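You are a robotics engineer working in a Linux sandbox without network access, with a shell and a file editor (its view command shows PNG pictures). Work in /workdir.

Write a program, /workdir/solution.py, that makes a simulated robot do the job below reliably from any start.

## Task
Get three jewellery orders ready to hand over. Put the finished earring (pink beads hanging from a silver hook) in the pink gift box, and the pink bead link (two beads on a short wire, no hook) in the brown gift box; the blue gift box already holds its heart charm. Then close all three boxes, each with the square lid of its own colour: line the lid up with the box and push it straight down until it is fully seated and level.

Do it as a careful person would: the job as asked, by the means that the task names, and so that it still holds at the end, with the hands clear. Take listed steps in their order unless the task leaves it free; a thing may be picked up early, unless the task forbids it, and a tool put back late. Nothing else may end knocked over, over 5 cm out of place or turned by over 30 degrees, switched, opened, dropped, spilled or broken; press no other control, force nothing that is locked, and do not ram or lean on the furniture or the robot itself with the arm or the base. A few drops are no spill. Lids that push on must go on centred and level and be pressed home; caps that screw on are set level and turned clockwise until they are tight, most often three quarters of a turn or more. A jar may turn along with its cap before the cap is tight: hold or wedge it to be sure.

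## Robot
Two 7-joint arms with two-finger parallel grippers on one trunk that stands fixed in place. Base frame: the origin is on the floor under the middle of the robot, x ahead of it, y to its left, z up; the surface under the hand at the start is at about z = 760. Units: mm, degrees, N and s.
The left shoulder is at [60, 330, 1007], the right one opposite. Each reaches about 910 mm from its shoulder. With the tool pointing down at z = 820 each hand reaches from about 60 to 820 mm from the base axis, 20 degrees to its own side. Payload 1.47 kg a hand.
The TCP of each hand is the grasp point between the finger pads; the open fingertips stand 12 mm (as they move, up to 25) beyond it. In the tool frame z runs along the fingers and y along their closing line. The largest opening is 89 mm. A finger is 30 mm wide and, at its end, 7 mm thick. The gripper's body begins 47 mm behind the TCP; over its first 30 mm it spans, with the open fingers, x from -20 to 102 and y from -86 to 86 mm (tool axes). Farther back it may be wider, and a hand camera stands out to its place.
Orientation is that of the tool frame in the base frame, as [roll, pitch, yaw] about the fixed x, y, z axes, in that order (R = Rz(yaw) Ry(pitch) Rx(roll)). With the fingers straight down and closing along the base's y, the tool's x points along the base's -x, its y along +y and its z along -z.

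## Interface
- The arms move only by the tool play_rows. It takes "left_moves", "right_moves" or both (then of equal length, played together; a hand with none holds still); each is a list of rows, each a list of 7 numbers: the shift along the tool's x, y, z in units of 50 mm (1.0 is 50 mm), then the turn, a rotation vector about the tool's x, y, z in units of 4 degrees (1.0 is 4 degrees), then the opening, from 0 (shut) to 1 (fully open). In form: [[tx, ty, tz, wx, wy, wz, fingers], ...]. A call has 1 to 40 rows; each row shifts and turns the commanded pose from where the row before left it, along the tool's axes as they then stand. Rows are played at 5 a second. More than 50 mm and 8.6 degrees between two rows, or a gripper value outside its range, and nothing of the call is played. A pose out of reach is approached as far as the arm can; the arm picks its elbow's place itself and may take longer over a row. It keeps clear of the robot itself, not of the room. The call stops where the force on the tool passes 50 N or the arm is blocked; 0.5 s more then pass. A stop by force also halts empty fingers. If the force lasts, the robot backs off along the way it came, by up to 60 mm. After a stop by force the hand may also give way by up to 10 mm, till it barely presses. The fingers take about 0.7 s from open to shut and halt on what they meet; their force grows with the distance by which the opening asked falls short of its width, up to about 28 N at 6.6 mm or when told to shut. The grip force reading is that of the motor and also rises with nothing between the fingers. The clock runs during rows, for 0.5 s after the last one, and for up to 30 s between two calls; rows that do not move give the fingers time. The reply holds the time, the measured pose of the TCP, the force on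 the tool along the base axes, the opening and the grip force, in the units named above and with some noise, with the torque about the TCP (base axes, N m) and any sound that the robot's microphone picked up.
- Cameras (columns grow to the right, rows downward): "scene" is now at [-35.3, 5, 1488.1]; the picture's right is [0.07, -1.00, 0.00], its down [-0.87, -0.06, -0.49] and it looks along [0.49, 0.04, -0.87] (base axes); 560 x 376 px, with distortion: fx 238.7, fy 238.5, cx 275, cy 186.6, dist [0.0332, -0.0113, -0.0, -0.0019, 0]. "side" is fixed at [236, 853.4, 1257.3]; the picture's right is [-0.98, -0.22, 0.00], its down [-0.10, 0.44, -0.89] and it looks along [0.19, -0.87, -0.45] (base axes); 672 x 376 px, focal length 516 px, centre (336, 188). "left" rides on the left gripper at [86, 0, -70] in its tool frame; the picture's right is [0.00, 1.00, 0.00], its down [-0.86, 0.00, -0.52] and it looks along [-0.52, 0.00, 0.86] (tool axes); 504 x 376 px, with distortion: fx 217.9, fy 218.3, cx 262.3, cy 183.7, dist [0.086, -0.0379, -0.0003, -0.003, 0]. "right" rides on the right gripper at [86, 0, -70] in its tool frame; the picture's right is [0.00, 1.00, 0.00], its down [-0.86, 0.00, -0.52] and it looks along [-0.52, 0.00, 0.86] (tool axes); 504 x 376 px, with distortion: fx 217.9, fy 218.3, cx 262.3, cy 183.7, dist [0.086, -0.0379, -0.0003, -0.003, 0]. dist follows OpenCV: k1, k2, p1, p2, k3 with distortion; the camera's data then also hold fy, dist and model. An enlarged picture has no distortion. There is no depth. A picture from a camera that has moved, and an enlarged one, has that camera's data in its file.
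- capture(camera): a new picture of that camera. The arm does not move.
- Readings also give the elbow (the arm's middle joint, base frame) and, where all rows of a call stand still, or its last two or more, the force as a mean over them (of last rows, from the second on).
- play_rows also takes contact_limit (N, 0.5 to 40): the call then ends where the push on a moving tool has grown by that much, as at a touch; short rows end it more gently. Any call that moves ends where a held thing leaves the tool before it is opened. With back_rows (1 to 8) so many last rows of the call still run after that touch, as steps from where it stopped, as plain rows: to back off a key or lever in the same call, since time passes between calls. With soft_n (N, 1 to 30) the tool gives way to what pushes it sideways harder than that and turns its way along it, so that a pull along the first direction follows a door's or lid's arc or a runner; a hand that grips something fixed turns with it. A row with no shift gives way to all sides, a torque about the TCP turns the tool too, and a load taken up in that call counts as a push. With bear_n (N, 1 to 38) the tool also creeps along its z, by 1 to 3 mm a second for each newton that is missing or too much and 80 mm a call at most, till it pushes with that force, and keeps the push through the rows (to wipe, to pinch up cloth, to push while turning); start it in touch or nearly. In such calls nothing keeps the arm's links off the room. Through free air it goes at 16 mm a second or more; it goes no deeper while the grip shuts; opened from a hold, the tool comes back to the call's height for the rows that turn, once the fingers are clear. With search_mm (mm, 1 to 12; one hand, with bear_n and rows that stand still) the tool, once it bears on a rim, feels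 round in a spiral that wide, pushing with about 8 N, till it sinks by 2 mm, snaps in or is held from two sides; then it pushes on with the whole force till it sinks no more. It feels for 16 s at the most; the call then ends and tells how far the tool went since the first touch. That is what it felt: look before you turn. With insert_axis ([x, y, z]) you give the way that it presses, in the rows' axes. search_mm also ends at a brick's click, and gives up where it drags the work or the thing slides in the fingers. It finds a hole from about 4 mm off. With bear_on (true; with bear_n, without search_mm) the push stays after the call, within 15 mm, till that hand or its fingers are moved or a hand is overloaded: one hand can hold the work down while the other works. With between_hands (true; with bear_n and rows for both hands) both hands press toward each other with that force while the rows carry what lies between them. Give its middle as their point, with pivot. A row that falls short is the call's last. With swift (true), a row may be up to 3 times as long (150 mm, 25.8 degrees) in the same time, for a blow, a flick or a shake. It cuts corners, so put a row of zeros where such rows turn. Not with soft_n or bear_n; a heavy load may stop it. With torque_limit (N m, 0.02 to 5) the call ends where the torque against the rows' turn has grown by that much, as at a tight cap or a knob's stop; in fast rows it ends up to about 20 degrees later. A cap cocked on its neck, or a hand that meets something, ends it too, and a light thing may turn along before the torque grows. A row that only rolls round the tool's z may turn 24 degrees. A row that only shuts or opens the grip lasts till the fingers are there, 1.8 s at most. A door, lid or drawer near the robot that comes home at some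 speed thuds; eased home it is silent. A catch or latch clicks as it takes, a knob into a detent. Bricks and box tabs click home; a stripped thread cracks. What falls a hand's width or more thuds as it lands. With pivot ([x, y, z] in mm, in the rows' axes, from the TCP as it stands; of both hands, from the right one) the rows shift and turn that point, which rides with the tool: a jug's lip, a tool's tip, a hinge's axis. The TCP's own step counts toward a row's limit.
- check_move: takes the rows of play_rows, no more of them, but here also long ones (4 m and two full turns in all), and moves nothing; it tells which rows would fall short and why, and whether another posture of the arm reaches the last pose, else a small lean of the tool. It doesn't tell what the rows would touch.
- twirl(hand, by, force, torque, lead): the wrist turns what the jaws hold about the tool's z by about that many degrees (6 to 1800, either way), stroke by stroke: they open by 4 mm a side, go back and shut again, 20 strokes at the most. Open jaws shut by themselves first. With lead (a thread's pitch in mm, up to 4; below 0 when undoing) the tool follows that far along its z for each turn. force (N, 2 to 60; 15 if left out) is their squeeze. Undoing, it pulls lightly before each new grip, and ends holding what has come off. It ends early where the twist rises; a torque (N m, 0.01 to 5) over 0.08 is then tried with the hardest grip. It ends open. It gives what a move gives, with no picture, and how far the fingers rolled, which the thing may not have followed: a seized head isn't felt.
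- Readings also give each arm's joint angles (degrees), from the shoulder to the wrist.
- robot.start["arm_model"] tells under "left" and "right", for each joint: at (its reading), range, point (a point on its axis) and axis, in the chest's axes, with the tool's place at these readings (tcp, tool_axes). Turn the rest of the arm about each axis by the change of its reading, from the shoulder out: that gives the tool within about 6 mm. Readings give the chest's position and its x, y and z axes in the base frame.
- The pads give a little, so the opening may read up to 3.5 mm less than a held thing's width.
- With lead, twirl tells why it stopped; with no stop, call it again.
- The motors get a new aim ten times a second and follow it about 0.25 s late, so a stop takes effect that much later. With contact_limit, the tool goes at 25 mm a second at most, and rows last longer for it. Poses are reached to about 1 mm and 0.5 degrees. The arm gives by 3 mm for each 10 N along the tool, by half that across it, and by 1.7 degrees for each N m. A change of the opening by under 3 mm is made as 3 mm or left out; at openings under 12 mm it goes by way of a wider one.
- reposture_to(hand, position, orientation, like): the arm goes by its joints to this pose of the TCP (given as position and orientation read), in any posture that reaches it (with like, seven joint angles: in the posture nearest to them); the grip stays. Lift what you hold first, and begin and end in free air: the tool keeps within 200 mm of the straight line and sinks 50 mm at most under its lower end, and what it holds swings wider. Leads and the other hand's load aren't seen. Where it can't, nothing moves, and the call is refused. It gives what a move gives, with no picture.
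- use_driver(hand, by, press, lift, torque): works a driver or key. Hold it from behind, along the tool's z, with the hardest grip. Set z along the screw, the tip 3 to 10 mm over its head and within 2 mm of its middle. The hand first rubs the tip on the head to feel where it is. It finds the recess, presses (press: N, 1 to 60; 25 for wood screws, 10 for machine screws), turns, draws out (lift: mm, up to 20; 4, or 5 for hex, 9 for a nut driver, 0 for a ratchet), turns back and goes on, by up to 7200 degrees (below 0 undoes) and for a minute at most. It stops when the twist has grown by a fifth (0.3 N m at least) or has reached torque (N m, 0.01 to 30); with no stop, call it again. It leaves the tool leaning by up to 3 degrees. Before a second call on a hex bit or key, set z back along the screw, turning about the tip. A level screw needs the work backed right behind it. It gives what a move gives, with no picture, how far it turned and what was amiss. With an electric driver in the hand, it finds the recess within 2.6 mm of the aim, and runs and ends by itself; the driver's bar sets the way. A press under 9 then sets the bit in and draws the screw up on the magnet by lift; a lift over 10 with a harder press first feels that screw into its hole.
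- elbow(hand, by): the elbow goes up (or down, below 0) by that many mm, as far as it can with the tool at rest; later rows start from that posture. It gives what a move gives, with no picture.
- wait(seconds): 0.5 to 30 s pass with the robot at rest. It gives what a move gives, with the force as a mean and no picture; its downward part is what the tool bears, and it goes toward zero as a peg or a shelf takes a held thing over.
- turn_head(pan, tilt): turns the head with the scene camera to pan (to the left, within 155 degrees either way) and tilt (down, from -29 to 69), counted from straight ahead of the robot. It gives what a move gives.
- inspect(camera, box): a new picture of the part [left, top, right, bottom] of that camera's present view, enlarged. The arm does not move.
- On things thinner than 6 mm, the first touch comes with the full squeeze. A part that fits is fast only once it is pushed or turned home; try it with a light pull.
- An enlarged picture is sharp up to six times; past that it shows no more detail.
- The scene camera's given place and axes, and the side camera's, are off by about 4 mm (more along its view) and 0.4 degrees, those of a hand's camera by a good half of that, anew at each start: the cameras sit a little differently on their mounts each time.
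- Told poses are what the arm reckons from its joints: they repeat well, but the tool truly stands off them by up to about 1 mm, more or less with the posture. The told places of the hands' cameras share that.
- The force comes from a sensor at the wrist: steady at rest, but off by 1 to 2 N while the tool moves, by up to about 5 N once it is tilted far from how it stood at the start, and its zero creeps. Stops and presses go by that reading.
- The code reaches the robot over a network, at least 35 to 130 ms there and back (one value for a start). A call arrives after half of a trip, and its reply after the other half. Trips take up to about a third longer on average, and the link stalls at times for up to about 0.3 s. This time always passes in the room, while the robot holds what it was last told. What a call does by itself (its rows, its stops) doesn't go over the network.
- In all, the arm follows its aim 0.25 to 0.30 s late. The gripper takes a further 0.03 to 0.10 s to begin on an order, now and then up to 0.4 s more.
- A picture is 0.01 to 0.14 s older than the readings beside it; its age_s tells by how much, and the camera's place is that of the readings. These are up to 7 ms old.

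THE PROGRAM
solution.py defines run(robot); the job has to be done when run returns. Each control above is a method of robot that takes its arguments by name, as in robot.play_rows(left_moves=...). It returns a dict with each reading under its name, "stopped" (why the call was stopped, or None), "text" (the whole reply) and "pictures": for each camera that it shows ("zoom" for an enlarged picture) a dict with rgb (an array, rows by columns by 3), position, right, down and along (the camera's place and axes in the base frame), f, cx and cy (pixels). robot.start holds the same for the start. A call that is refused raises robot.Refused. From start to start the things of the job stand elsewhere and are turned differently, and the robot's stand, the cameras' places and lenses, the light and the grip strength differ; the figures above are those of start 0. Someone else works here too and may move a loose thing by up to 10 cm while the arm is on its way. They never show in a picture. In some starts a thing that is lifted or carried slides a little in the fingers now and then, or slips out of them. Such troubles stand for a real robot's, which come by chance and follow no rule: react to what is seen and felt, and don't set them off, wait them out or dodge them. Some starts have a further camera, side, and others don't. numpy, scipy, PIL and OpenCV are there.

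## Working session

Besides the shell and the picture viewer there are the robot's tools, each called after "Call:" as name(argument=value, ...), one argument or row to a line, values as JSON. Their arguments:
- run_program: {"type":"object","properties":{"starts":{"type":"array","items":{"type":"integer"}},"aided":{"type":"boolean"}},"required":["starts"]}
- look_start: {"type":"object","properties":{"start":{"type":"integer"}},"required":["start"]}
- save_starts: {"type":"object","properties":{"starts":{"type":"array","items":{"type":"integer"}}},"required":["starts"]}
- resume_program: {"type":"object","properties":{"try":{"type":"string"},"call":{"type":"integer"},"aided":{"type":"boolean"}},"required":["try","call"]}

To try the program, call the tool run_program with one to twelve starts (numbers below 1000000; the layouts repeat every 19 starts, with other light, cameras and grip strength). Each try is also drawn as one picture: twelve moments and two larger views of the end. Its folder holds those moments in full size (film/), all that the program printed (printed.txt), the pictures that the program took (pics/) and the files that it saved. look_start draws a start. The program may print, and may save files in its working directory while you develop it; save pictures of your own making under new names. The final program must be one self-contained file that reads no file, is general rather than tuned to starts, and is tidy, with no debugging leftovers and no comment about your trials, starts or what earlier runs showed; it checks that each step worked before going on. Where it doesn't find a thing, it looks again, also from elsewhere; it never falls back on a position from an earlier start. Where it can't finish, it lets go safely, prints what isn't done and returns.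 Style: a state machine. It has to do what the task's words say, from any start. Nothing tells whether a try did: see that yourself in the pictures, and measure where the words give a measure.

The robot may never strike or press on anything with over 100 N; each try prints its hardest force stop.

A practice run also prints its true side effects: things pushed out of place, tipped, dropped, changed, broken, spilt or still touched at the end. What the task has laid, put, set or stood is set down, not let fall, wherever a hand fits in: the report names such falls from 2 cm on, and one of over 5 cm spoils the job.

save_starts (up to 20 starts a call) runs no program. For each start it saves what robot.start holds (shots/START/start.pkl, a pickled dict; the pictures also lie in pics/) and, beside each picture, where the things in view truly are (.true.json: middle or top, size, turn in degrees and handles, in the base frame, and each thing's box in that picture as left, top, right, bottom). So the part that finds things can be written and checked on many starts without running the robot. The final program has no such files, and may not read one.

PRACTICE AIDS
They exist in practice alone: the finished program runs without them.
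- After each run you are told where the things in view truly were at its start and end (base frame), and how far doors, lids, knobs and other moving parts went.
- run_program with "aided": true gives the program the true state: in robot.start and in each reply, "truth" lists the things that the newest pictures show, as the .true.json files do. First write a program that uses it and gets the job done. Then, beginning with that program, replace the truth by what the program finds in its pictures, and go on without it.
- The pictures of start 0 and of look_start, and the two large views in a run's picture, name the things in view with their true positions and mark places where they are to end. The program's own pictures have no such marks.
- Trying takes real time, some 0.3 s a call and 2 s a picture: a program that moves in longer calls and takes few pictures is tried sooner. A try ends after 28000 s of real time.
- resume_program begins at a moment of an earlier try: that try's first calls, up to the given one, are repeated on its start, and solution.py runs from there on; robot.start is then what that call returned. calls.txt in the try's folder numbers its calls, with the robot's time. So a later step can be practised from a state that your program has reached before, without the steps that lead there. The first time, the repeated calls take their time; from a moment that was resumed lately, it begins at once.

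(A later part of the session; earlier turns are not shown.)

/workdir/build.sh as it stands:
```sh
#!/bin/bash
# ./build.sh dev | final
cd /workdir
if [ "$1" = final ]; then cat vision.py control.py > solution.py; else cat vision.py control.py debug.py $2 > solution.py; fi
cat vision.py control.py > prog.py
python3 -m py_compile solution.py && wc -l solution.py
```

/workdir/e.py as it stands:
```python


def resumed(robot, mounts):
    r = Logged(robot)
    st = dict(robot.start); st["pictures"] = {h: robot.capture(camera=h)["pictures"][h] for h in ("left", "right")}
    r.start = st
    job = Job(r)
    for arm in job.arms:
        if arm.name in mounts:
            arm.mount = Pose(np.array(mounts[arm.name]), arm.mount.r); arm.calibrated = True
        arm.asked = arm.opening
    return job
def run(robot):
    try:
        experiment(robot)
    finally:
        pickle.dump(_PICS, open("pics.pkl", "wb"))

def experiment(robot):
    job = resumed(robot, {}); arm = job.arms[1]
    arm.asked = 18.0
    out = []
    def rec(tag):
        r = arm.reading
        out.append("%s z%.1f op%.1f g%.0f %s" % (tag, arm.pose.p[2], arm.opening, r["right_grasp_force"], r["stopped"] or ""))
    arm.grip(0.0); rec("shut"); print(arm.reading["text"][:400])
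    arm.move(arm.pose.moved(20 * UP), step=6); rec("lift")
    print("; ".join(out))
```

Call:
run_program(
  starts=[181,185,188,159,178,174,145,151],
)

```text
start 181: the program ran to its end; ended at 250 s after 191 calls; force stops 0; side effects: none; picture: runs/053_start181/film.png
truly, at the start (base frame, mm): bead link middle [731.0, 121.0, 763.0], turned -135.0 degrees; gift box middle [484.0, -112.0, 773.0], turned -79.0 degrees; gift box middle [376.0, 160.0, 773.0], turned -160.0 degrees; gift box lid middle [521.0, -258.0, 766.0], turned 85.0 degrees; gift box lid middle [446.0, 44.0, 766.0], turned -121.0 degrees; gift box lid middle [362.0, 341.0, 766.0], turned 118.0 degrees; gift box middle [480.0, 160.0, 773.0], turned -90.0 degrees; heart charm middle [489.0, 160.0, 762.0], turned -90.0 degrees; sorting dish middle [650.0, -150.0, 772.0], turned -90.0 degrees; round-nose pliers handle middle [582.0, -5.0, 766.0], turned to -0.0 degrees (shut 0.0, open 15.0); round-nose pliers middle [607.0, -2.0, 766.0], turned -90.0 degrees; brass bangle middle [670.0, -320.0, 762.0], turned -90.0 degrees; steel bangle middle [700.0, -235.0, 762.0], turned -90.0 degrees; sponge middle [630.0, -430.0, 776.0]
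truly, at the end (base frame, mm): bead link middle [486.0, -112.0, 765.0], turned 101.0 degrees; gift box middle [486.0, -112.0, 773.0], turned -78.0 degrees; gift box middle [375.0, 163.0, 773.0], turned -160.0 degrees; gift box lid middle [375.0, 163.0, 781.0], turned -70.0 degrees; gift box lid middle [486.0, -113.0, 781.0], turned -168.0 degrees; gift box lid middle [480.0, 159.0, 781.0], turned 91.0 degrees; gift box middle [481.0, 158.0, 773.0], turned -89.0 degrees; kitchen scale tare button middle [574.0, 665.0, 779.0], slid to -0.0 (shut 0.0, open 2.0); sponge middle [630.0, -430.0, 776.0]; sorting dish middle [630.0, 430.0, 772.0], turned -90.0 degrees; water jug middle [680.0, -575.0, 832.0], turned -70.0 degrees
truly, parts that move: round-nose pliers handle turns from 0 (shut) to 15 (open) degrees: -0 at the start, -0 to -0 on the way, -0 at the end; kitchen scale tare button slides from 0 (shut) to 2 (open) mm: -0 at the start, -0 to -0 on the way, -0 at the end; bead drop turns from -125 (shut) to 125 (open) degrees: -60.6 at the start, -87.4 to 72.8 on the way, -38.6 at the end; cleaner time key slides from 0 (shut) to 2 (open) mm: -0 at the start, -0 to -0 on the way, -0 at the end; cleaner start key slides from 0 (shut) to 2 (open) mm: -0 at the start, -0 to -0 on the way, -0 at the end; flat-nose pliers handle turns from 0 (shut) to 24 (open) degrees: -0 at the start, -0 to -0 on the way, -0 at the end; hook eye turns from 0 (shut) to 70 (open) degrees: -0 at the start, -0 to -0 on the way, -0 at the end; hook eye turns from 0 (shut) to 70 (open) degrees: -0 at the start, -0 to -0 on the way, -0 at the end
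earring: the fingers did not close on the beads
blue: the lid slid in the fingers
Both pieces are packed and all three boxes are closed.

start 185: the program ran to its end; ended at 251 s after 189 calls; force stops 0; side effects: none; picture: runs/053_start185/film.png
truly, at the start (base frame, mm): gift box middle [418.0, -70.0, 773.0], turned 109.0 degrees; bead earring middle [370.0, -352.0, 761.0], turned 174.0 degrees; gift box middle [376.0, 97.0, 773.0], turned 22.0 degrees; gift box lid middle [552.0, -292.0, 766.0], turned 107.0 degrees; gift box lid middle [530.0, -147.0, 766.0], turned -163.0 degrees; gift box lid middle [434.0, 456.0, 766.0], turned -85.0 degrees; gift box middle [480.0, 110.0, 773.0], turned -90.0 degrees; bead drop middle [369.0, -336.0, 763.0], turned to -60.6 degrees (shut -125.0, open 125.0); round-nose pliers handle middle [582.0, -55.0, 766.0], turned to -0.0 degrees (shut 0.0, open 15.0); sorting dish middle [650.0, -200.0, 772.0], turned -90.0 degrees; round-nose pliers middle [607.0, -52.0, 766.0], turned -90.0 degrees; heart charm middle [489.0, 110.0, 762.0], turned -90.0 degrees; steel bangle middle [700.0, -285.0, 762.0], turned -90.0 degrees; brass bangle middle [670.0, -370.0, 762.0], turned -90.0 degrees; sponge middle [630.0, -480.0, 776.0]
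truly, at the end (base frame, mm): gift box middle [419.0, -69.0, 773.0], turned 109.0 degrees; gift box middle [378.0, 98.0, 773.0], turned 23.0 degrees; gift box lid middle [378.0, 98.0, 781.0], turned -157.0 degrees; gift box lid middle [419.0, -68.0, 781.0], turned -162.0 degrees; gift box lid middle [481.0, 109.0, 781.0], turned 180.0 degrees; gift box middle [480.0, 109.0, 773.0], turned -90.0 degrees; kitchen scale tare button middle [574.0, 615.0, 779.0], slid to -0.0 (shut 0.0, open 2.0); sponge middle [630.0, -480.0, 776.0]
truly, parts that move: bead drop turns from -125 (shut) to 125 (open) degrees: -60.6 at the start, -67.6 to -14 on the way, -25.7 at the end; round-nose pliers handle turns from 0 (shut) to 15 (open) degrees: -0 at the start, -0 to -0 on the way, -0 at the end; kitchen scale tare button slides from 0 (shut) to 2 (open) mm: -0 at the start, -0 to -0 on the way, -0 at the end; flat-nose pliers handle turns from 0 (shut) to 24 (open) degrees: -0 at the start, -0 to -0 on the way, -0 at the end; pin end turns from 0 (shut) to 85 (open) degrees: -0 at the start, -0 to -0 on the way, -0 at the end; pin end turns from 0 (shut) to 85 (open) degrees: -0 at the start, -0 to -0 on the way, -0 at the end; pin end turns from 0 (shut) to 85 (open) degrees: -0 at the start, -0 to -0 on the way, -0 at the end; pin end turns from 0 (shut) to 85 (open) degrees: -0 at the start, -0 to -0 on the way, -0 at the end
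brown: the lid caught on the rim
brown: the lid slid in the fingers
Both pieces are packed and all three boxes are closed.

start 188: the program ran to its end; ended at 216 s after 164 calls; force stops 0; side effects: none; picture: runs/053_start188/film.png
truly, at the start (base frame, mm): bead link middle [526.0, 210.0, 763.0], turned -75.0 degrees; gift box middle [377.0, -22.0, 773.0], turned -164.0 degrees; gift box middle [386.0, 106.0, 773.0], turned -160.0 degrees; gift box lid middle [511.0, -161.0, 766.0], turned 150.0 degrees; gift box lid middle [369.0, -228.0, 766.0], turned 72.0 degrees; gift box lid middle [408.0, 376.0, 766.0], turned 119.0 degrees; gift box middle [480.0, 110.0, 773.0], turned -90.0 degrees; heart charm middle [489.0, 110.0, 762.0], turned -90.0 degrees; sorting dish middle [650.0, -200.0, 772.0], turned -90.0 degrees; bead drop middle [530.0, -420.0, 763.0], turned to -60.6 degrees (shut -125.0, open 125.0); round-nose pliers handle middle [582.0, -55.0, 766.0], turned to -0.0 degrees (shut 0.0, open 15.0); sorting dish middle [630.0, 380.0, 772.0], turned -90.0 degrees; steel bangle middle [700.0, -285.0, 762.0], turned -90.0 degrees; round-nose pliers middle [607.0, -52.0, 766.0], turned -90.0 degrees; brass bangle middle [670.0, -370.0, 762.0], turned -90.0 degrees; sponge middle [630.0, -480.0, 776.0]
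truly, at the end (base frame, mm): bead link middle [376.0, -22.0, 765.0], turned -74.0 degrees; gift box middle [378.0, -22.0, 773.0], turned -164.0 degrees; gift box middle [386.0, 107.0, 773.0], turned -160.0 degrees; gift box lid middle [386.0, 107.0, 781.0], turned -70.0 degrees; gift box lid middle [378.0, -22.0, 781.0], turned -164.0 degrees; gift box lid middle [481.0, 109.0, 781.0], turned 90.0 degrees; gift box middle [481.0, 109.0, 773.0], turned -90.0 degrees; kitchen scale tare button middle [574.0, 615.0, 779.0], slid to -0.0 (shut 0.0, open 2.0); sponge middle [630.0, -480.0, 776.0]
truly, parts that move: bead drop turns from -125 (shut) to 125 (open) degrees: -60.6 at the start, -60.6 to 44 on the way, -17.4 at the end; round-nose pliers handle turns from 0 (shut) to 15 (open) degrees: -0 at the start, -0 to -0 on the way, -0 at the end; kitchen scale tare button slides from 0 (shut) to 2 (open) mm: -0 at the start, -0 to -0 on the way, -0 at the end; cleaner time key slides from 0 (shut) to 2 (open) mm: -0 at the start, -0 to -0 on the way, -0 at the end; flat-nose pliers handle turns from 0 (shut) to 24 (open) degrees: -0 at the start, -0 to -0 on the way, -0 at the end
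Both pieces are packed and all three boxes are closed.

start 159: the program ran to its end; ended at 214 s after 161 calls; force stops 0; side effects: none; picture: runs/053_start159/film.png
truly, at the start (base frame, mm): gift box middle [433.0, -281.0, 773.0], turned 170.0 degrees; gift box middle [578.0, -257.0, 773.0], turned -131.0 degrees; gift box lid middle [504.0, -387.0, 766.0], turned 135.0 degrees; gift box lid middle [540.0, -138.0, 766.0], turned -66.0 degrees; gift box lid middle [560.0, 251.0, 766.0], turned 34.0 degrees; gift box middle [530.0, 110.0, 773.0], turned -90.0 degrees; heart charm middle [539.0, 110.0, 762.0], turned -90.0 degrees; sponge middle [680.0, -480.0, 776.0]; brass bangle middle [720.0, -370.0, 762.0], turned -90.0 degrees; water jug middle [730.0, -625.0, 832.0], turned -70.0 degrees; round-nose pliers handle middle [632.0, -55.0, 766.0], turned to -0.0 degrees (shut 0.0, open 15.0); sorting dish middle [700.0, -200.0, 772.0], turned -90.0 degrees; steel bangle middle [750.0, -285.0, 762.0], turned -90.0 degrees; round-nose pliers middle [657.0, -52.0, 766.0], turned -90.0 degrees
truly, at the end (base frame, mm): gift box middle [433.0, -279.0, 773.0], turned 171.0 degrees; gift box middle [579.0, -256.0, 773.0], turned -131.0 degrees; gift box lid middle [579.0, -257.0, 781.0], turned 140.0 degrees; gift box lid middle [433.0, -279.0, 781.0], turned -100.0 degrees; gift box lid middle [530.0, 109.0, 781.0], turned 0.0 degrees; gift box middle [530.0, 108.0, 773.0], turned -90.0 degrees; kitchen scale tare button middle [624.0, 615.0, 779.0], slid to -0.0 (shut 0.0, open 2.0)
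truly, parts that move: round-nose pliers handle turns from 0 (shut) to 15 (open) degrees: -0 at the start, -0 to -0 on the way, -0 at the end; kitchen scale tare button slides from 0 (shut) to 2 (open) mm: -0 at the start, -0 to -0 on the way, -0 at the end; cleaner time key slides from 0 (shut) to 2 (open) mm: -0 at the start, -0 to -0 on the way, -0 at the end; cleaner start key slides from 0 (shut) to 2 (open) mm: -0 at the start, -0 to -0 on the way, -0 at the end; cleaner lid turns from 0 (shut) to 100 (open) degrees: -0 at the start, -0 to -0 on the way, -0 at the end; bead drop turns from -125 (shut) to 125 (open) degrees: -43.9 at the start, -44.5 to -41.9 on the way, -42.5 at the end; flat-nose pliers handle turns from 0 (shut) to 24 (open) degrees: -0 at the start, -0 to -0 on the way, -0 at the end
Both pieces are packed and all three boxes are closed.

start 178: the program ran to its end; ended at 249 s after 187 calls; force stops 0; side effects: none; picture: runs/053_start178/film.png
truly, at the start (base frame, mm): bead link middle [591.0, -3.0, 763.0], turned 20.0 degrees; gift box middle [433.0, -281.0, 773.0], turned 170.0 degrees; gift box middle [578.0, -257.0, 773.0], turned -131.0 degrees; gift box lid middle [504.0, -387.0, 766.0], turned 135.0 degrees; gift box lid middle [540.0, -138.0, 766.0], turned -66.0 degrees; gift box lid middle [560.0, 251.0, 766.0], turned 34.0 degrees; gift box middle [530.0, 110.0, 773.0], turned -90.0 degrees; heart charm middle [539.0, 110.0, 762.0], turned -90.0 degrees; round-nose pliers handle middle [632.0, -55.0, 766.0], turned to -0.0 degrees (shut 0.0, open 15.0); round-nose pliers middle [657.0, -52.0, 766.0], turned -90.0 degrees; sponge middle [680.0, -480.0, 776.0]; sorting dish middle [700.0,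 -200.0, 772.0], turned -90.0 degrees; brass bangle middle [720.0, -370.0, 762.0], turned -90.0 degrees; steel bangle middle [750.0, -285.0, 762.0], turned -90.0 degrees
truly, at the end (base frame, mm): gift box middle [436.0, -280.0, 773.0], turned 171.0 degrees; gift box middle [578.0, -259.0, 773.0], turned -129.0 degrees; gift box lid middle [578.0, -259.0, 781.0], turned -129.0 degrees; gift box lid middle [436.0, -280.0, 781.0], turned -100.0 degrees; gift box lid middle [531.0, 109.0, 781.0], turned 1.0 degrees; gift box middle [531.0, 109.0, 773.0], turned -90.0 degrees
truly, parts that move: round-nose pliers handle turns from 0 (shut) to 15 (open) degrees: -0 at the start, -0 to -0 on the way, -0 at the end; kitchen scale tare button slides from 0 (shut) to 2 (open) mm: -0 at the start, -0 to -0 on the way, -0 at the end; flat-nose pliers handle turns from 0 (shut) to 24 (open) degrees: -0 at the start, -0 to -0 on the way, -0 at the end; cleaner time key slides from 0 (shut) to 2 (open) mm: -0 at the start, -0 to -0 on the way, -0 at the end; cleaner start key slides from 0 (shut) to 2 (open) mm: -0 at the start, -0 to -0 on the way, -0 at the end; cleaner lid turns from 0 (shut) to 100 (open) degrees: -0 at the start, -0 to -0 on the way, -0 at the end; bead drop turns from -125 (shut) to 125 (open) degrees: -43.9 at the start, -43.9 to -14.3 on the way, -40.2 at the end; top drawer unit drawer slides from 0 (shut) to 455 (open) mm: 0 at the start, 0 to 0 on the way, 0 at the end
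brown: the lid slid in the fingers
blue: the lid caught on the rim
Both pieces are packed and all three boxes are closed.

start 174: the program ran to its end; ended at 235 s after 168 calls; force stops 0; side effects: none; picture: runs/053_start174/film.png
truly, at the start (base frame, mm): gift box middle [449.0, -136.0, 773.0], turned 149.0 degrees; gift box middle [475.0, 103.0, 773.0], turned -79.0 degrees; gift box lid middle [583.0, -110.0, 766.0], turned 144.0 degrees; gift box lid middle [448.0, -347.0, 766.0], turned -82.0 degrees; gift box lid middle [601.0, 492.0, 766.0], turned -147.0 degrees; gift box middle [580.0, 160.0, 773.0], turned -90.0 degrees; heart charm middle [589.0, 160.0, 762.0], turned -90.0 degrees; bead drop middle [531.0, -256.0, 763.0], turned to -60.6 degrees (shut -125.0, open 125.0); round-nose pliers handle middle [682.0, -5.0, 766.0], turned to -0.0 degrees (shut 0.0, open 15.0)
truly, at the end (base frame, mm): gift box middle [450.0, -136.0, 773.0], turned 149.0 degrees; gift box middle [475.0, 103.0, 773.0], turned -79.0 degrees; gift box lid middle [475.0, 103.0, 781.0], turned -169.0 degrees; gift box lid middle [449.0, -136.0, 781.0], turned 59.0 degrees; gift box lid middle [580.0, 159.0, 781.0], turned 90.0 degrees; gift box middle [581.0, 159.0, 773.0], turned -90.0 degrees
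truly, parts that move: bead drop turns from -125 (shut) to 125 (open) degrees: -60.6 at the start, -60.6 to -10.7 on the way, -39.1 at the end; round-nose pliers handle turns from 0 (shut) to 15 (open) degrees: -0 at the start, -0 to -0 on the way, -0 at the end; top drawer unit drawer slides from 0 (shut) to 455 (open) mm: 0 at the start, 0 to 0 on the way, 0 at the end; flat-nose pliers handle turns from 0 (shut) to 24 (open) degrees: -0 at the start, -0 to -0 on the way, -0 at the end; kitchen scale tare button slides from 0 (shut) to 2 (open) mm: -0 at the start, -0 to -0 on the way, -0 at the end
Both pieces are packed and all three boxes are closed.

start 145: the program ran to its end; ended at 240 s after 176 calls; force stops 0; side effects: none; picture: runs/053_start145/film.png
truly, at the start (base frame, mm): gift box middle [452.0, 15.0, 773.0], turned 161.0 degrees; gift box middle [623.0, 34.0, 773.0], turned 118.0 degrees; gift box lid middle [684.0, -315.0, 766.0], turned -121.0 degrees; gift box lid middle [487.0, -287.0, 766.0], turned -166.0 degrees; gift box lid middle [542.0, 495.0, 766.0], turned -19.0 degrees; gift box middle [580.0, 160.0, 773.0], turned -90.0 degrees; heart charm middle [589.0, 160.0, 762.0], turned -90.0 degrees; round-nose pliers handle middle [682.0, -5.0, 766.0], turned to -0.0 degrees (shut 0.0, open 15.0); round-nose pliers middle [707.0, -1.0, 766.0], turned -90.0 degrees
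truly, at the end (base frame, mm): gift box middle [452.0, 15.0, 773.0], turned 161.0 degrees; gift box middle [622.0, 36.0, 773.0], turned 118.0 degrees; gift box lid middle [622.0, 36.0, 781.0], turned -152.0 degrees; gift box lid middle [452.0, 15.0, 781.0], turned -109.0 degrees; gift box lid middle [580.0, 159.0, 781.0], turned 0.0 degrees; gift box middle [580.0, 159.0, 773.0], turned -90.0 degrees
truly, parts that move: round-nose pliers handle turns from 0 (shut) to 15 (open) degrees: -0 at the start, -0 to -0 on the way, -0 at the end; flat-nose pliers handle turns from 0 (shut) to 24 (open) degrees: -0 at the start, -0 to -0 on the way, -0 at the end; bead drop turns from -125 (shut) to 125 (open) degrees: -60.6 at the start, -60.6 to -11.9 on the way, -33.5 at the end; cleaner time key slides from 0 (shut) to 2 (open) mm: -0 at the start, -0 to -0 on the way, -0 at the end; cleaner start key slides from 0 (shut) to 2 (open) mm: -0 at the start, -0 to -0 on the way, -0 at the end; top drawer unit drawer slides from 0 (shut) to 455 (open) mm: 0 at the start, 0 to 0 on the way, 0 at the end; kitchen scale tare button slides from 0 (shut) to 2 (open) mm: -0 at the start, -0 to -0 on the way, -0 at the end
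blue: the lid caught on the rim
Both pieces are packed and all three boxes are closed.

start 151: the program ran to its end; ended at 220 s after 165 calls; force stops 0; side effects: none; picture: runs/053_start151/film.png
truly, at the start (base frame, mm): bead link middle [647.0, -75.0, 763.0], turned -95.0 degrees; gift box middle [380.0, 30.0, 773.0], turned 17.0 degrees; gift box middle [514.0, -72.0, 773.0], turned 26.0 degrees; gift box lid middle [340.0, -74.0, 766.0], turned 7.0 degrees; gift box lid middle [522.0, -343.0, 766.0], turned 162.0 degrees; gift box lid middle [492.0, 309.0, 766.0], turned 16.0 degrees; gift box middle [480.0, 60.0, 773.0], turned -90.0 degrees; sorting dish middle [650.0, -250.0, 772.0], turned -90.0 degrees; round-nose pliers handle middle [582.0, -105.0, 766.0], turned to -0.0 degrees (shut 0.0, open 15.0); round-nose pliers middle [607.0, -102.0, 766.0], turned -90.0 degrees; bead drop middle [408.0, -332.0, 763.0], turned to -60.6 degrees (shut -125.0, open 125.0); steel bangle middle [700.0, -335.0, 762.0], turned -90.0 degrees; brass bangle middle [670.0, -420.0, 762.0], turned -90.0 degrees; heart charm middle [800.0, -172.0, 770.0], turned 20.0 degrees; heart charm middle [489.0, 60.0, 762.0], turned -90.0 degrees; heart charm middle [803.0, -122.0, 770.0], turned 25.0 degrees
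truly, at the end (base frame, mm): gift box middle [381.0, 30.0, 773.0], turned 18.0 degrees; gift box middle [514.0, -71.0, 773.0], turned 26.0 degrees; gift box lid middle [514.0, -72.0, 781.0], turned -64.0 degrees; gift box lid middle [380.0, 31.0, 781.0], turned -72.0 degrees; gift box lid middle [480.0, 60.0, 781.0], turned -90.0 degrees; gift box middle [481.0, 60.0, 773.0], turned -90.0 degrees; kitchen scale tare button middle [574.0, 565.0, 779.0], slid to -0.0 (shut 0.0, open 2.0); sponge middle [630.0, -530.0, 776.0]
truly, parts that move: round-nose pliers handle turns from 0 (shut) to 15 (open) degrees: -0 at the start, -0 to -0 on the way, -0 at the end; bead drop turns from -125 (shut) to 125 (open) degrees: -60.6 at the start, -68.3 to -8.7 on the way, -28.9 at the end; kitchen scale tare button slides from 0 (shut) to 2 (open) mm: -0 at the start, -0 to -0 on the way, -0 at the end; flat-nose pliers handle turns from 0 (shut) to 24 (open) degrees: -0 at the start, -0 to -0 on the way, -0 at the end
Both pieces are packed and all three boxes are closed.
```

```bash
cd /workdir; for s in 181 185 188 159 178 174 145 151; do echo "#### $s"; awk '/^== restore_box/{p=1} /^== check_jewel/{p=0} p' runs/053_start$s/log.txt | grep -c play; done; python3 ev.py 053
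```

```text
#### 181
2
#### 185
2
#### 188
2
#### 159
2
#### 178
8
#### 174
2
#### 145
2
#### 151
2
053_start145 push_lid [blue] caught  SHIFT (-0.18 -0.17 -0.55 | 2.00 -2.36 0.86) 3.43 share 0.71 settle -0.06  0.36 -0.06; align_lid [blue] in_hand (-0.73 0.09 -7.94 | -0.54 -5.07 -0.11)
053_start178 align_lid [brown] slid  SHIFT (0.41 0.05 -1.70 | -1.20 2.95 -0.04) 4.44 share 0.53 settle -0.2   0.18  0.2 ; push_lid [blue] caught  SHIFT (-0.24 -0.04 0.57 | -0.42 1.57 0.20) 1.89 share 0.99 settle -0.11  0.16 -1.03
053_start181 find_lid [pink] none55; find_lid [pink] jump12; align_lid [blue] slid  SHIFT (-0.21 0.17 0.06 | -3.22 -1.09 -1.30) 2.91 share 0.37 settle  0.1  -0.1   0.61
053_start185 push_lid [brown] caught  SHIFT (-0.15 -0.08 0.32 | 0.61 -1.47 -0.06) 1.69 share 1.00 settle  0.01 -0.38  0.8 ; align_lid [brown] slid  SHIFT (0.39 0.04 -0.51 | -0.85 1.55 -0.15) 2.10 share 0.27 settle -0.23 -0.21 -0.41
```

```bash
cd /workdir && awk '/^== put_jewel/{p=1} /^== choose/{p=0} p' runs/053_start178/log.txt | cut -c1-200 | head -50
```

```text
== put_jewel ['earring']
     42.5 play r n=17  pos=[580.5, -266.1, 841.9] rpy=[0.3, -0.1, -40.9] F=[-0.2, -0.4, 0.2] T=[0.07, -0.02, 0.0] op=5.6/25.5 j=-123,-32,124,112,33,54,-154 
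    pic 4 ['look', 'sight_box', '_sight_box']
    sight_box 50 (578.29 -258.35 786.11 | 0.00 0.00 49.52)
     43.6 play r n=1  pos=[578.0, -258.8, 842.7] rpy=[-0.1, 0.3, -40.4] F=[0.1, 0.1, 0.0] T=[-0.02, 0.02, 0.0] op=5.6/24.8 j=-121,-31,124,113,32,53,-154 
    pic 5 ['look', 'sight_box', '_sight_box']
    sight_box 50 (578.51 -258.11 785.93 | 0.00 0.00 49.49)
     44.8 play r n=1  pos=[580.9, -259.5, 842.5] rpy=[-0.5, 0.0, -40.4] F=[0.2, -0.2, 0.2] T=[0.04, 0.04, 0.0] op=5.6/25.1 j=-122,-32,124,112,33,53,-155 
     48.0 play r n=13 {'contact_limit': 3.0} pos=[580.9, -260.1, 800.2] rpy=[0.3, -0.1, -40.3] F=[0.0, 0.0, 0.6] T=[0.02, 0.02, 0.01] op=5.6/25.5 j=-126,-36,130,113,36,49,-156 stopped in row 13 (right
     50.6 play r n=10 {'bear_n': 3} pos=[569.5, -250.5, 798.6] rpy=[0.3, -0.1, -40.3] F=[0.6, 0.3, 2.6] T=[-0.05, 0.05, 0.02] op=5.6/25.4 j=-124,-34,129,115,36,48,-155 
     51.8 play r n=10 {'contact_limit': 3.0} pos=[569.3, -250.7, 798.4] rpy=[0.4, -0.2, -40.3] F=[-0.4, -0.3, 1.0] T=[0.06, 0.03, 0.0] op=5.6/24.7 j=-124,-34,129,115,36,48,-155 stopped in row 3 (right
     53.1 play r n=2  pos=[569.6, -250.8, 798.5] rpy=[0.3, -0.2, -40.4] F=[-0.1, 0.0, 0.0] T=[0.01, -0.01, 0.01] op=14.8/0.1 j=-124,-34,129,115,36,48,-155 
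     54.5 play r n=4  pos=[569.1, -251.6, 844.7] rpy=[0.2, 0.0, -40.4] F=[-0.2, -0.1, -0.1] T=[0.02, -0.02, 0.01] op=14.8/0.0 j=-120,-30,124,114,31,53,-152 
   box (578.51 -258.11 785.93 | 0.00 0.00 -40.51) in_hand None
== restore_box ['earring']
     56.1 play r n=2  pos=[624.1, -296.8, 845.6] rpy=[-0.2, 0.1, -40.8] F=[-0.3, 0.1, 0.2] T=[0.0, -0.03, 0.0] op=88.5/0.0 j=-133,-38,128,102,35,58,-158 
    pic 6 ['look', 'look_into_box', 'restore_box']
     57.8 play r n=2  pos=[624.0, -296.9, 845.7] rpy=[-0.2, 0.1, -40.8] F=[0.0, 0.0, 0.1] T=[0.02, 0.0, 0.0] op=30.5/0.0 j=-133,-38,128,102,35,58,-158 
     59.0 play r n=2  pos=[565.6, -249.5, 822.9] rpy=[-0.1, -0.2, -39.0] F=[0.4, 0.2, 0.2] T=[-0.01, 0.07, 0.0] op=30.5/0.1 j=-120,-32,125,116,34,50,-156 
     60.5 play r n=4 {'contact_limit': 3.0} pos=[564.9, -250.2, 802.6] rpy=[0.0, 0.3, -39.1] F=[-0.3, 0.1, 0.1] T=[-0.02, -0.04, 0.01] op=30.5/0.1 j=-122,-33,128,117,36,47,-156 
     62.9 play r n=9 {'contact_limit': 3.0} pos=[591.7, -271.1, 802.6] rpy=[0.3, -0.1, -39.1] F=[0.0, 0.0, 0.0] T=[-0.01, 0.0, 0.0] op=30.5/0.0 j=-128,-37,130,110,37,51,-159 
     64.8 play r n=6  pos=[564.9, -249.8, 833.2] rpy=[-0.1, -0.2, -39.2] F=[-0.3, -0.2, 0.1] T=[0.04, -0.03, 0.01] op=30.5/0.0 j=-120,-30,124,116,33,51,-154 
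     66.2 play r n=3  pos=[624.9, -297.2, 845.7] rpy=[-0.1, -0.1, -40.3] F=[0.3, -0.4, -0.1] T=[0.05, 0.06, 0.0] op=88.8/0.0 j=-133,-38,127,101,36,58,-159 
    pic 7 ['look', 'look_into_box', 'restore_box']
== check_jewel ['earring']
     67.3 play r n=1  pos=[623.7, -297.3, 844.1] rpy=[-0.2, 0.0, -40.3] F=[0.0, 0.0, 0.4] T=[0.01, 0.01, 0.0] op=88.8/0.1 j=-133,-38,127,102,36,58,-159 
    pic 8 ['look', 'look_into_box', 'check_jewel']
    jewels [([584.4, -263.0], 134, 0.8, 183)]
== put_jewel ['link']
     85.4 play r n=15  pos=[433.6, -289.0, 820.3] rpy=[0.0, 0.2, -99.4] F=[-0.3, -0.1, 0.0] T=[0.02, -0.03, 0.0] op=5.9/25.0 j=-78,-24,86,145,36,43,-101 
    pic 11 ['look', 'sight_box', '_sight_box']
    sight_box 50 (432.58 -282.44 786.04 | 0.00 0.00 80.62)
     86.5 play r n=1  pos=[433.0, -282.9, 820.0] rpy=[0.1, -0.2, -99.4] F=[0.0, -0.1, 0.0] T=[0.03, 0.01, 0.01] op=5.9/25.0 j=-77,-24,86,145,37,43,-101 
    pic 12 ['look', 'sight_box', '_sight_box']
    sight_box 50 (432.85 -282.12 786.14 | 0.00 0.00 80.66)
     87.6 play r n=1  pos=[434.3, -278.4, 819.9] rpy=[0.1, -0.2, -99.5] F=[-0.2, 0.2, 0.2] T=[-0.02, -0.03, 0.0] op=5.9/25.3 j=-77,-24,87,145,37,43,-100 
     89.7 play r n=7 {'contact_limit': 3.0} pos=[432.9, -279.4, 792.1] rpy=[-0.3, 0.2, -99.4] F=[-0.1, 0.0, 0.6] T=[0.01, -0.01, 0.0] op=5.9/25.4 j=-86,-23,98,146,39,37,-101 
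     92.0 play r n=9 {'contact_limit': 3.0} pos=[432.6, -278.5, 786.6] rpy=[0.2, 0.2, -99.4] F=[-0.1, 0.2, 0.2] T=[-0.03, -0.04, 0.0] op=5.9/26.0 j=-89,-23,101,146,40,37,-102 stopped in row 9 (right h
     93.3 play r n=2  pos=[432.7, -278.4, 786.9] rpy=[0.2, 0.2, -99.4] F=[-0.2, 0.2, 1.1] T=[0.01, -0.02, 0.0] op=14.8/0.1 j=-89,-23,101,146,40,37,-102 
     94.9 play r n=5  pos=[433.1, -278.5, 844.6] rpy=[-0.1, 0.2, -99.5] F=[-0.1, 0.1, 0.2] T=[-0.02, 0.0, -0.01] op=14.8/0.0 j=-69,-26,77,144,35,47,-99 
   box (432.85 -282.12 786.14 | 0.00 0.00 -99.34) in_hand None
== restore_box ['link']
     96.5 play r n=2  pos=[423.1, -341.3, 844.0] rpy=[-0.1, -0.4, -99.2] F=[0.0, 0.1, 0.0] T=[-0.01, 0.01, 0.0] op=88.5/0.1 j=-72,-24,71,147,33,46,-107 
    pic 13 ['look', 'look_into_box', 'restore_box']
== check_jewel ['link']
     97.6 play r n=1  pos=[423.2, -341.4, 845.1] rpy=[-0.2, 0.1, -99.2] F=[-0.4, 0.2, 0.2] T=[-0.02, -0.05, 0.0] op=88.5/0.0 j=-72,-24,71,147,32,46,-107 
    pic 14 ['look', 'look_into_box', 'check_jewel']
    jewels [([431.8, -283.2], 80, 0.79, 0)]
```

```bash
cd /workdir; (cat inj.py; echo 'STEPS=["pink","brown","blue"]') > e.py; ./build.sh dev e.py
```

```text
1570 solution.py
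```

Call:
run_program(
  starts=[10,14,17,1,5,9,16,12],
)

```text
start 10: the program ran to its end; ended at 366 s after 289 calls; force stops 0; side effects: none; picture: runs/054_start10/film.png
truly, at the start (base frame, mm): gift box middle [484.0, -112.0, 773.0], turned -79.0 degrees; gift box middle [376.0, 160.0, 773.0], turned -160.0 degrees; gift box lid middle [521.0, -258.0, 766.0], turned 85.0 degrees; gift box lid middle [446.0, 44.0, 766.0], turned -121.0 degrees; gift box lid middle [362.0, 341.0, 766.0], turned 118.0 degrees; gift box middle [480.0, 160.0, 773.0], turned -90.0 degrees; heart charm middle [489.0, 160.0, 762.0], turned -90.0 degrees; bead drop middle [537.0, -359.0, 763.0], turned to -60.6 degrees (shut -125.0, open 125.0); sorting dish middle [650.0, -150.0, 772.0], turned -90.0 degrees; round-nose pliers handle middle [582.0, -5.0, 766.0], turned to -0.0 degrees (shut 0.0, open 15.0); round-nose pliers middle [607.0, -2.0, 766.0], turned -90.0 degrees; brass bangle middle [670.0, -320.0, 762.0], turned -90.0 degrees; steel bangle middle [700.0, -235.0, 762.0], turned -90.0 degrees; sponge middle [630.0, -430.0, 776.0]; sorting dish middle [630.0, 430.0, 772.0], turned -90.0 degrees
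truly, at the end (base frame, mm): gift box middle [484.0, -112.0, 773.0], turned -78.0 degrees; gift box middle [376.0, 160.0, 773.0], turned -160.0 degrees; gift box lid middle [376.0, 161.0, 781.0], turned -71.0 degrees; gift box lid middle [484.0, -111.0, 781.0], turned -168.0 degrees; gift box lid middle [481.0, 160.0, 781.0], turned 90.0 degrees; gift box middle [481.0, 160.0, 773.0], turned -90.0 degrees; bead drop middle [537.0, -359.0, 763.0], turned to -60.6 degrees (shut -125.0, open 125.0); kitchen scale tare button middle [574.0, 665.0, 779.0], slid to -0.0 (shut 0.0, open 2.0); sponge middle [630.0, -430.0, 776.0]; sorting dish middle [630.0, 430.0, 772.0], turned -90.0 degrees; water jug middle [680.0, -575.0, 832.0], turned -70.0 degrees
truly, parts that move: bead drop turns from -125 (shut) to 125 (open) degrees: -60.6 at the start, -60.6 to -60.6 on the way, -60.6 at the end; round-nose pliers handle turns from 0 (shut) to 15 (open) degrees: -0 at the start, -0 to -0 on the way, -0 at the end; kitchen scale tare button slides from 0 (shut) to 2 (open) mm: -0 at the start, -0 to -0 on the way, -0 at the end; cleaner time key slides from 0 (shut) to 2 (open) mm: -0 at the start, -0 to -0 on the way, -0 at the end; top drawer unit drawer slides from 0 (shut) to 455 (open) mm: 0 at the start, 0 to 0 on the way, 0 at the end; flat-nose pliers handle turns from 0 (shut) to 24 (open) degrees: -0 at the start, -0 to -0 on the way, -0 at the end; cleaner lid turns from 0 (shut) to 100 (open) degrees: -0 at the start, -0 to -0 on the way, -0 at the end; cleaner start key slides from 0 (shut) to 2 (open) mm: -0 at the start, -0 to -0 on the way, -0 at the end
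Both pieces are packed and all three boxes are closed.

start 14: the program ran to its end; ended at 267 s after 201 calls; force stops 0; side effects: none; picture: runs/054_start14/film.png
truly, at the start (base frame, mm): gift box middle [418.0, -70.0, 773.0], turned 109.0 degrees; gift box middle [376.0, 97.0, 773.0], turned 22.0 degrees; gift box lid middle [552.0, -292.0, 766.0], turned 107.0 degrees; gift box lid middle [530.0, -147.0, 766.0], turned -163.0 degrees; gift box lid middle [434.0, 456.0, 766.0], turned -85.0 degrees; gift box middle [480.0, 110.0, 773.0], turned -90.0 degrees; bead drop middle [369.0, -336.0, 763.0], turned to -60.6 degrees (shut -125.0, open 125.0); round-nose pliers handle middle [582.0, -55.0, 766.0], turned to -0.0 degrees (shut 0.0, open 15.0); round-nose pliers middle [607.0, -52.0, 766.0], turned -90.0 degrees; sorting dish middle [650.0, -200.0, 772.0], turned -90.0 degrees; heart charm middle [489.0, 110.0, 762.0], turned -90.0 degrees; steel bangle middle [700.0, -285.0, 762.0], turned -90.0 degrees; brass bangle middle [670.0, -370.0, 762.0], turned -90.0 degrees
truly, at the end (base frame, mm): gift box middle [418.0, -69.0, 773.0], turned 109.0 degrees; bead earring middle [370.0, -352.0, 761.0], turned 174.0 degrees; gift box middle [376.0, 97.0, 773.0], turned 22.0 degrees; gift box lid middle [376.0, 97.0, 781.0], turned -68.0 degrees; gift box lid middle [419.0, -69.0, 781.0], turned -161.0 degrees; gift box lid middle [481.0, 108.0, 781.0], turned -90.0 degrees; gift box middle [481.0, 108.0, 773.0], turned -90.0 degrees; bead drop middle [369.0, -336.0, 763.0], turned to -60.6 degrees (shut -125.0, open 125.0); kitchen scale tare button middle [574.0, 615.0, 779.0], slid to -0.0 (shut 0.0, open 2.0); sponge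 middle [630.0, -480.0, 776.0]
truly, parts that move: bead drop turns from -125 (shut) to 125 (open) degrees: -60.6 at the start, -60.6 to -60.6 on the way, -60.6 at the end; round-nose pliers handle turns from 0 (shut) to 15 (open) degrees: -0 at the start, -0 to -0 on the way, -0 at the end; kitchen scale tare button slides from 0 (shut) to 2 (open) mm: -0 at the start, -0 to -0 on the way, -0 at the end; cleaner time key slides from 0 (shut) to 2 (open) mm: -0 at the start, -0 to -0 on the way, -0 at the end; flat-nose pliers handle turns from 0 (shut) to 24 (open) degrees: -0 at the start, -0 to -0 on the way, -0 at the end
Both pieces are packed and all three boxes are closed.

start 17: the program ran to its end; ended at 248 s after 201 calls; force stops 0; side effects: none; picture: runs/054_start17/film.png
truly, at the start (base frame, mm): bead link middle [526.0, 210.0, 763.0], turned -75.0 degrees; gift box middle [377.0, -22.0, 773.0], turned -164.0 degrees; gift box middle [386.0, 106.0, 773.0], turned -160.0 degrees; gift box lid middle [511.0, -161.0, 766.0], turned 150.0 degrees; gift box lid middle [369.0, -228.0, 766.0], turned 72.0 degrees; gift box lid middle [408.0, 376.0, 766.0], turned 119.0 degrees; gift box middle [480.0, 110.0, 773.0], turned -90.0 degrees; round-nose pliers handle middle [582.0, -55.0, 766.0], turned to -0.0 degrees (shut 0.0, open 15.0); round-nose pliers middle [607.0, -52.0, 766.0], turned -90.0 degrees; sorting dish middle [650.0, -200.0, 772.0], turned -90.0 degrees; heart charm middle [489.0, 110.0, 762.0], turned -90.0 degrees; bead drop middle [530.0, -420.0, 763.0], turned to -60.6 degrees (shut -125.0, open 125.0); steel bangle middle [700.0, -285.0, 762.0], turned -90.0 degrees; brass bangle middle [670.0,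 -370.0, 762.0], turned -90.0 degrees; sorting dish middle [630.0, 380.0, 772.0], turned -90.0 degrees; sponge middle [630.0, -480.0, 776.0]
truly, at the end (base frame, mm): gift box middle [377.0, -21.0, 773.0], turned -164.0 degrees; gift box middle [388.0, 104.0, 773.0], turned -160.0 degrees; gift box lid middle [388.0, 104.0, 781.0], turned -160.0 degrees; gift box lid middle [377.0, -21.0, 781.0], turned 106.0 degrees; gift box lid middle [481.0, 110.0, 781.0], turned 90.0 degrees; gift box middle [480.0, 109.0, 773.0], turned -90.0 degrees; kitchen scale tare button middle [574.0, 615.0, 779.0], slid to -0.0 (shut 0.0, open 2.0); sponge middle [630.0, -480.0, 776.0]
truly, parts that move: round-nose pliers handle turns from 0 (shut) to 15 (open) degrees: -0 at the start, -0 to -0 on the way, -0 at the end; bead drop turns from -125 (shut) to 125 (open) degrees: -60.6 at the start, -60.6 to -60.6 on the way, -60.6 at the end; kitchen scale tare button slides from 0 (shut) to 2 (open) mm: -0 at the start, -0 to -0 on the way, -0 at the end; flat-nose pliers handle turns from 0 (shut) to 24 (open) degrees: -0 at the start, -0 to -0 on the way, -0 at the end
Both pieces are packed and all three boxes are closed.

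start 1: the program ran to its end; ended at 254 s after 200 calls; force stops 0; side effects: none; picture: runs/054_start1/film.png
truly, at the start (base frame, mm): bead link middle [592.0, 236.0, 763.0], turned 108.0 degrees; gift box middle [379.0, 83.0, 773.0], turned -172.0 degrees; gift box middle [491.0, -14.0, 773.0], turned -89.0 degrees; gift box lid middle [498.0, -112.0, 766.0], turned 118.0 degrees; gift box lid middle [364.0, -8.0, 766.0], turned 87.0 degrees; gift box lid middle [420.0, 494.0, 766.0], turned 90.0 degrees; gift box middle [480.0, 160.0, 773.0], turned -90.0 degrees; sorting dish middle [630.0, 430.0, 772.0], turned -90.0 degrees; heart charm middle [489.0, 160.0, 762.0], turned -90.0 degrees; round-nose pliers handle middle [582.0, -5.0, 766.0], turned to -0.0 degrees (shut 0.0, open 15.0); sorting dish middle [650.0, -150.0, 772.0], turned -90.0 degrees; round-nose pliers middle [607.0, -1.0, 766.0], turned -90.0 degrees; sorting dish middle [710.0, 520.0, 772.0], turned -90.0 degrees; bead tub lid middle [851.0, 242.0, 764.0], turned -90.0 degrees; flat-nose pliers handle middle [784.0, 75.0, 764.0], turned to -0.0 degrees (shut 0.0, open 24.0); steel bangle middle [700.0, -235.0, 762.0], turned -90.0 degrees
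truly, at the end (base frame, mm): bead link middle [592.0, 236.0, 763.0], turned 108.0 degrees; gift box middle [380.0, 83.0, 773.0], turned -172.0 degrees; gift box middle [491.0, -15.0, 773.0], turned -89.0 degrees; gift box lid middle [491.0, -14.0, 781.0], turned -179.0 degrees; gift box lid middle [380.0, 83.0, 781.0], turned 8.0 degrees; gift box lid middle [480.0, 159.0, 781.0], turned 180.0 degrees; gift box middle [480.0, 159.0, 773.0], turned -90.0 degrees; sponge middle [630.0, -430.0, 776.0]; sorting dish middle [630.0, 430.0, 772.0], turned -90.0 degrees; water jug middle [680.0, -575.0, 832.0], turned -70.0 degrees
truly, parts that move: round-nose pliers handle turns from 0 (shut) to 15 (open) degrees: -0 at the start, -0 to -0 on the way, -0 at the end; flat-nose pliers handle turns from 0 (shut) to 24 (open) degrees: -0 at the start, -0 to -0 on the way, -0 at the end; kitchen scale tare button slides from 0 (shut) to 2 (open) mm: -0 at the start, -0 to -0 on the way, -0 at the end
Both pieces are packed and all three boxes are closed.

start 5: the program ran to its end; ended at 289 s after 220 calls; force stops 0; side effects: none; picture: runs/054_start5/film.png
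truly, at the start (base frame, mm): bead link middle [527.0, 206.0, 763.0], turned 67.0 degrees; gift box middle [342.0, 95.0, 773.0], turned -124.0 degrees; gift box middle [458.0, -1.0, 773.0], turned 100.0 degrees; gift box lid middle [485.0, -352.0, 766.0], turned 143.0 degrees; gift box lid middle [337.0, -167.0, 766.0], turned 28.0 degrees; gift box lid middle [377.0, 266.0, 766.0], turned -5.0 degrees; gift box middle [480.0, 110.0, 773.0], turned -90.0 degrees; heart charm middle [489.0, 110.0, 762.0], turned -90.0 degrees; round-nose pliers handle middle [582.0, -55.0, 766.0], turned to -0.0 degrees (shut 0.0, open 15.0); round-nose pliers middle [607.0, -52.0, 766.0], turned -90.0 degrees; sorting dish middle [650.0, -200.0, 772.0], turned -90.0 degrees; sorting dish middle [630.0, 380.0, 772.0], turned -90.0 degrees; steel bangle middle [700.0, -285.0, 762.0], turned -90.0 degrees; brass bangle middle [670.0, -370.0, 762.0], turned -90.0 degrees; flat-nose pliers handle middle [784.0, 25.0, 764.0], turned to -0.0 degrees (shut 0.0, open 24.0); flat-nose pliers middle [789.0, -14.0, 765.0], turned -90.0 degrees
truly, at the end (base frame, mm): bead link middle [527.0, 206.0, 763.0], turned 67.0 degrees; gift box middle [342.0, 94.0, 773.0], turned -125.0 degrees; gift box middle [459.0, 0.0, 773.0], turned 100.0 degrees; gift box lid middle [459.0, 0.0, 781.0], turned -170.0 degrees; gift box lid middle [342.0, 94.0, 781.0], turned 55.0 degrees; gift box lid middle [480.0, 109.0, 781.0], turned 0.0 degrees; gift box middle [481.0, 110.0, 773.0], turned -90.0 degrees; sponge middle [630.0, -480.0, 776.0]
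truly, parts that move: round-nose pliers handle turns from 0 (shut) to 15 (open) degrees: -0 at the start, -0 to -0 on the way, -0 at the end; flat-nose pliers handle turns from 0 (shut) to 24 (open) degrees: -0 at the start, -0 to -0 on the way, -0 at the end; kitchen scale tare button slides from 0 (shut) to 2 (open) mm: -0 at the start, -0 to -0 on the way, -0 at the end
Both pieces are packed and all three boxes are closed.

start 9: the program ran to its end; ended at 259 s after 210 calls; force stops 0; side effects: none; picture: runs/054_start9/film.png
truly, at the start (base frame, mm): gift box middle [483.0, -109.0, 773.0], turned 165.0 degrees; gift box middle [475.0, 80.0, 773.0], turned -61.0 degrees; gift box lid middle [634.0, -26.0, 766.0], turned -11.0 degrees; gift box lid middle [472.0, -212.0, 766.0], turned -105.0 degrees; gift box lid middle [613.0, 420.0, 766.0], turned 3.0 degrees; gift box middle [580.0, 110.0, 773.0], turned -90.0 degrees; heart charm middle [589.0, 110.0, 762.0], turned -90.0 degrees; round-nose pliers handle middle [682.0, -55.0, 766.0], turned to -0.0 degrees (shut 0.0, open 15.0)
truly, at the end (base frame, mm): bead link middle [646.0, 65.0, 763.0], turned 36.0 degrees; gift box middle [488.0, -93.0, 773.0], turned 165.0 degrees; gift box middle [475.0, 80.0, 773.0], turned -62.0 degrees; gift box lid middle [475.0, 80.0, 781.0], turned -62.0 degrees; gift box lid middle [488.0, -94.0, 781.0], turned 165.0 degrees; gift box lid middle [580.0, 110.0, 781.0], turned -90.0 degrees; gift box middle [580.0, 110.0, 773.0], turned -90.0 degrees
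truly, parts that move: round-nose pliers handle turns from 0 (shut) to 15 (open) degrees: -0 at the start, -0 to -0 on the way, -0 at the end; flat-nose pliers handle turns from 0 (shut) to 24 (open) degrees: -0 at the start, -0 to -0 on the way, -0 at the end; top drawer unit drawer slides from 0 (shut) to 455 (open) mm: 0 at the start, 0 to 0 on the way, 0 at the end; bead drop turns from -125 (shut) to 125 (open) degrees: -60.6 at the start, -60.6 to -60.6 on the way, -60.6 at the end; kitchen scale tare button slides from 0 (shut) to 2 (open) mm: -0 at the start, -0 to -0 on the way, -0 at the end
Both pieces are packed and all three boxes are closed.

start 16: the program ran to its end; ended at 252 s after 200 calls; force stops 0; side effects: none; picture: runs/054_start16/film.png
truly, at the start (base frame, mm): gift box middle [269.0, 164.0, 773.0], turned 174.0 degrees; gift box middle [253.0, 57.0, 773.0], turned 113.0 degrees; gift box lid middle [329.0, -269.0, 766.0], turned -12.0 degrees; gift box lid middle [343.0, -167.0, 766.0], turned 175.0 degrees; gift box lid middle [422.0, 306.0, 766.0], turned -180.0 degrees; gift box middle [380.0, 160.0, 773.0], turned -90.0 degrees; heart charm middle [389.0, 160.0, 762.0], turned -90.0 degrees; round-nose pliers handle middle [482.0, -5.0, 766.0], turned to -0.0 degrees (shut 0.0, open 15.0); round-nose pliers middle [507.0, -2.0, 766.0], turned -90.0 degrees; sorting dish middle [550.0, -150.0, 772.0], turned -90.0 degrees; sorting dish middle [530.0, 430.0, 772.0], turned -90.0 degrees; steel bangle middle [600.0, -235.0, 762.0], turned -90.0 degrees; flat-nose pliers handle middle [684.0, 75.0, 764.0], turned to -0.0 degrees (shut 0.0, open 24.0); brass bangle middle [570.0, -320.0, 762.0], turned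 -90.0 degrees; flat-nose pliers middle [689.0, 36.0, 765.0], turned -90.0 degrees; bead tub lid middle [751.0, 242.0, 764.0], turned -90.0 degrees
truly, at the end (base frame, mm): gift box middle [270.0, 163.0, 773.0], turned 174.0 degrees; gift box middle [253.0, 58.0, 773.0], turned 113.0 degrees; gift box lid middle [254.0, 58.0, 781.0], turned 23.0 degrees; gift box lid middle [270.0, 163.0, 781.0], turned -96.0 degrees; gift box lid middle [381.0, 159.0, 781.0], turned 90.0 degrees; gift box middle [381.0, 159.0, 773.0], turned -90.0 degrees; water jug middle [580.0, -575.0, 832.0], turned -70.0 degrees; kitchen scale tare button middle [474.0, 665.0, 779.0], slid to -0.0 (shut 0.0, open 2.0); sponge middle [530.0, -430.0, 776.0]; sorting dish middle [530.0, 430.0, 772.0], turned -90.0 degrees; sorting dish middle [610.0, 520.0, 772.0], turned -90.0 degrees; brass bangle middle [570.0, -320.0, 762.0], turned -90.0 degrees; kitchen scale middle [560.0, 720.0, 769.0], turned -90.0 degrees
truly, parts that move: round-nose pliers handle turns from 0 (shut) to 15 (open) degrees: -0 at the start, -0 to -0 on the way, -0 at the end; flat-nose pliers handle turns from 0 (shut) to 24 (open) degrees: -0 at the start, -0 to -0 on the way, -0 at the end; kitchen scale tare button slides from 0 (shut) to 2 (open) mm: -0 at the start, -0 to -0 on the way, -0 at the end
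Both pieces are packed and all three boxes are closed.

start 12: the program ran to its end; ended at 345 s after 272 calls; force stops 0; side effects: none; picture: runs/054_start12/film.png
truly, at the start (base frame, mm): gift box middle [452.0, 15.0, 773.0], turned 161.0 degrees; gift box middle [623.0, 34.0, 773.0], turned 118.0 degrees; gift box lid middle [684.0, -315.0, 766.0], turned -121.0 degrees; gift box lid middle [487.0, -287.0, 766.0], turned -166.0 degrees; gift box lid middle [542.0, 495.0, 766.0], turned -19.0 degrees; gift box middle [580.0, 160.0, 773.0], turned -90.0 degrees; heart charm middle [589.0, 160.0, 762.0], turned -90.0 degrees; round-nose pliers handle middle [682.0, -5.0, 766.0], turned to -0.0 degrees (shut 0.0, open 15.0)
truly, at the end (base frame, mm): bead link middle [675.0, 207.0, 763.0], turned 74.0 degrees; gift box middle [452.0, 15.0, 773.0], turned 160.0 degrees; gift box middle [623.0, 34.0, 773.0], turned 118.0 degrees; gift box lid middle [634.0, 0.0, 786.0], turned -153.0 degrees; gift box lid middle [452.0, 15.0, 781.0], turned -110.0 degrees; gift box lid middle [581.0, 160.0, 781.0], turned 0.0 degrees; gift box middle [582.0, 159.0, 773.0], turned -90.0 degrees
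truly, parts that move: round-nose pliers handle turns from 0 (shut) to 15 (open) degrees: -0 at the start, -0 to -0 on the way, -0 at the end; cleaner time key slides from 0 (shut) to 2 (open) mm: -0 at the start, -0 to -0 on the way, -0 at the end; cleaner start key slides from 0 (shut) to 2 (open) mm: -0 at the start, -0 to -0 on the way, -0 at the end; top drawer unit drawer slides from 0 (shut) to 455 (open) mm: 0 at the start, 0 to 0 on the way, 0 at the end; flat-nose pliers handle turns from 0 (shut) to 24 (open) degrees: -0 at the start, -0 to -0 on the way, -0 at the end; cleaner lid turns from 0 (shut) to 100 (open) degrees: -0 at the start, -0 to -0 on the way, -0 at the end; bead drop turns from -125 (shut) to 125 (open) degrees: -60.6 at the start, -60.6 to -60.6 on the way, -60.6 at the end; kitchen scale tare button slides from 0 (shut) to 2 (open) mm: -0 at the start, -0 to -0 on the way, -0 at the end
Not done: the pink box is not closed.
```

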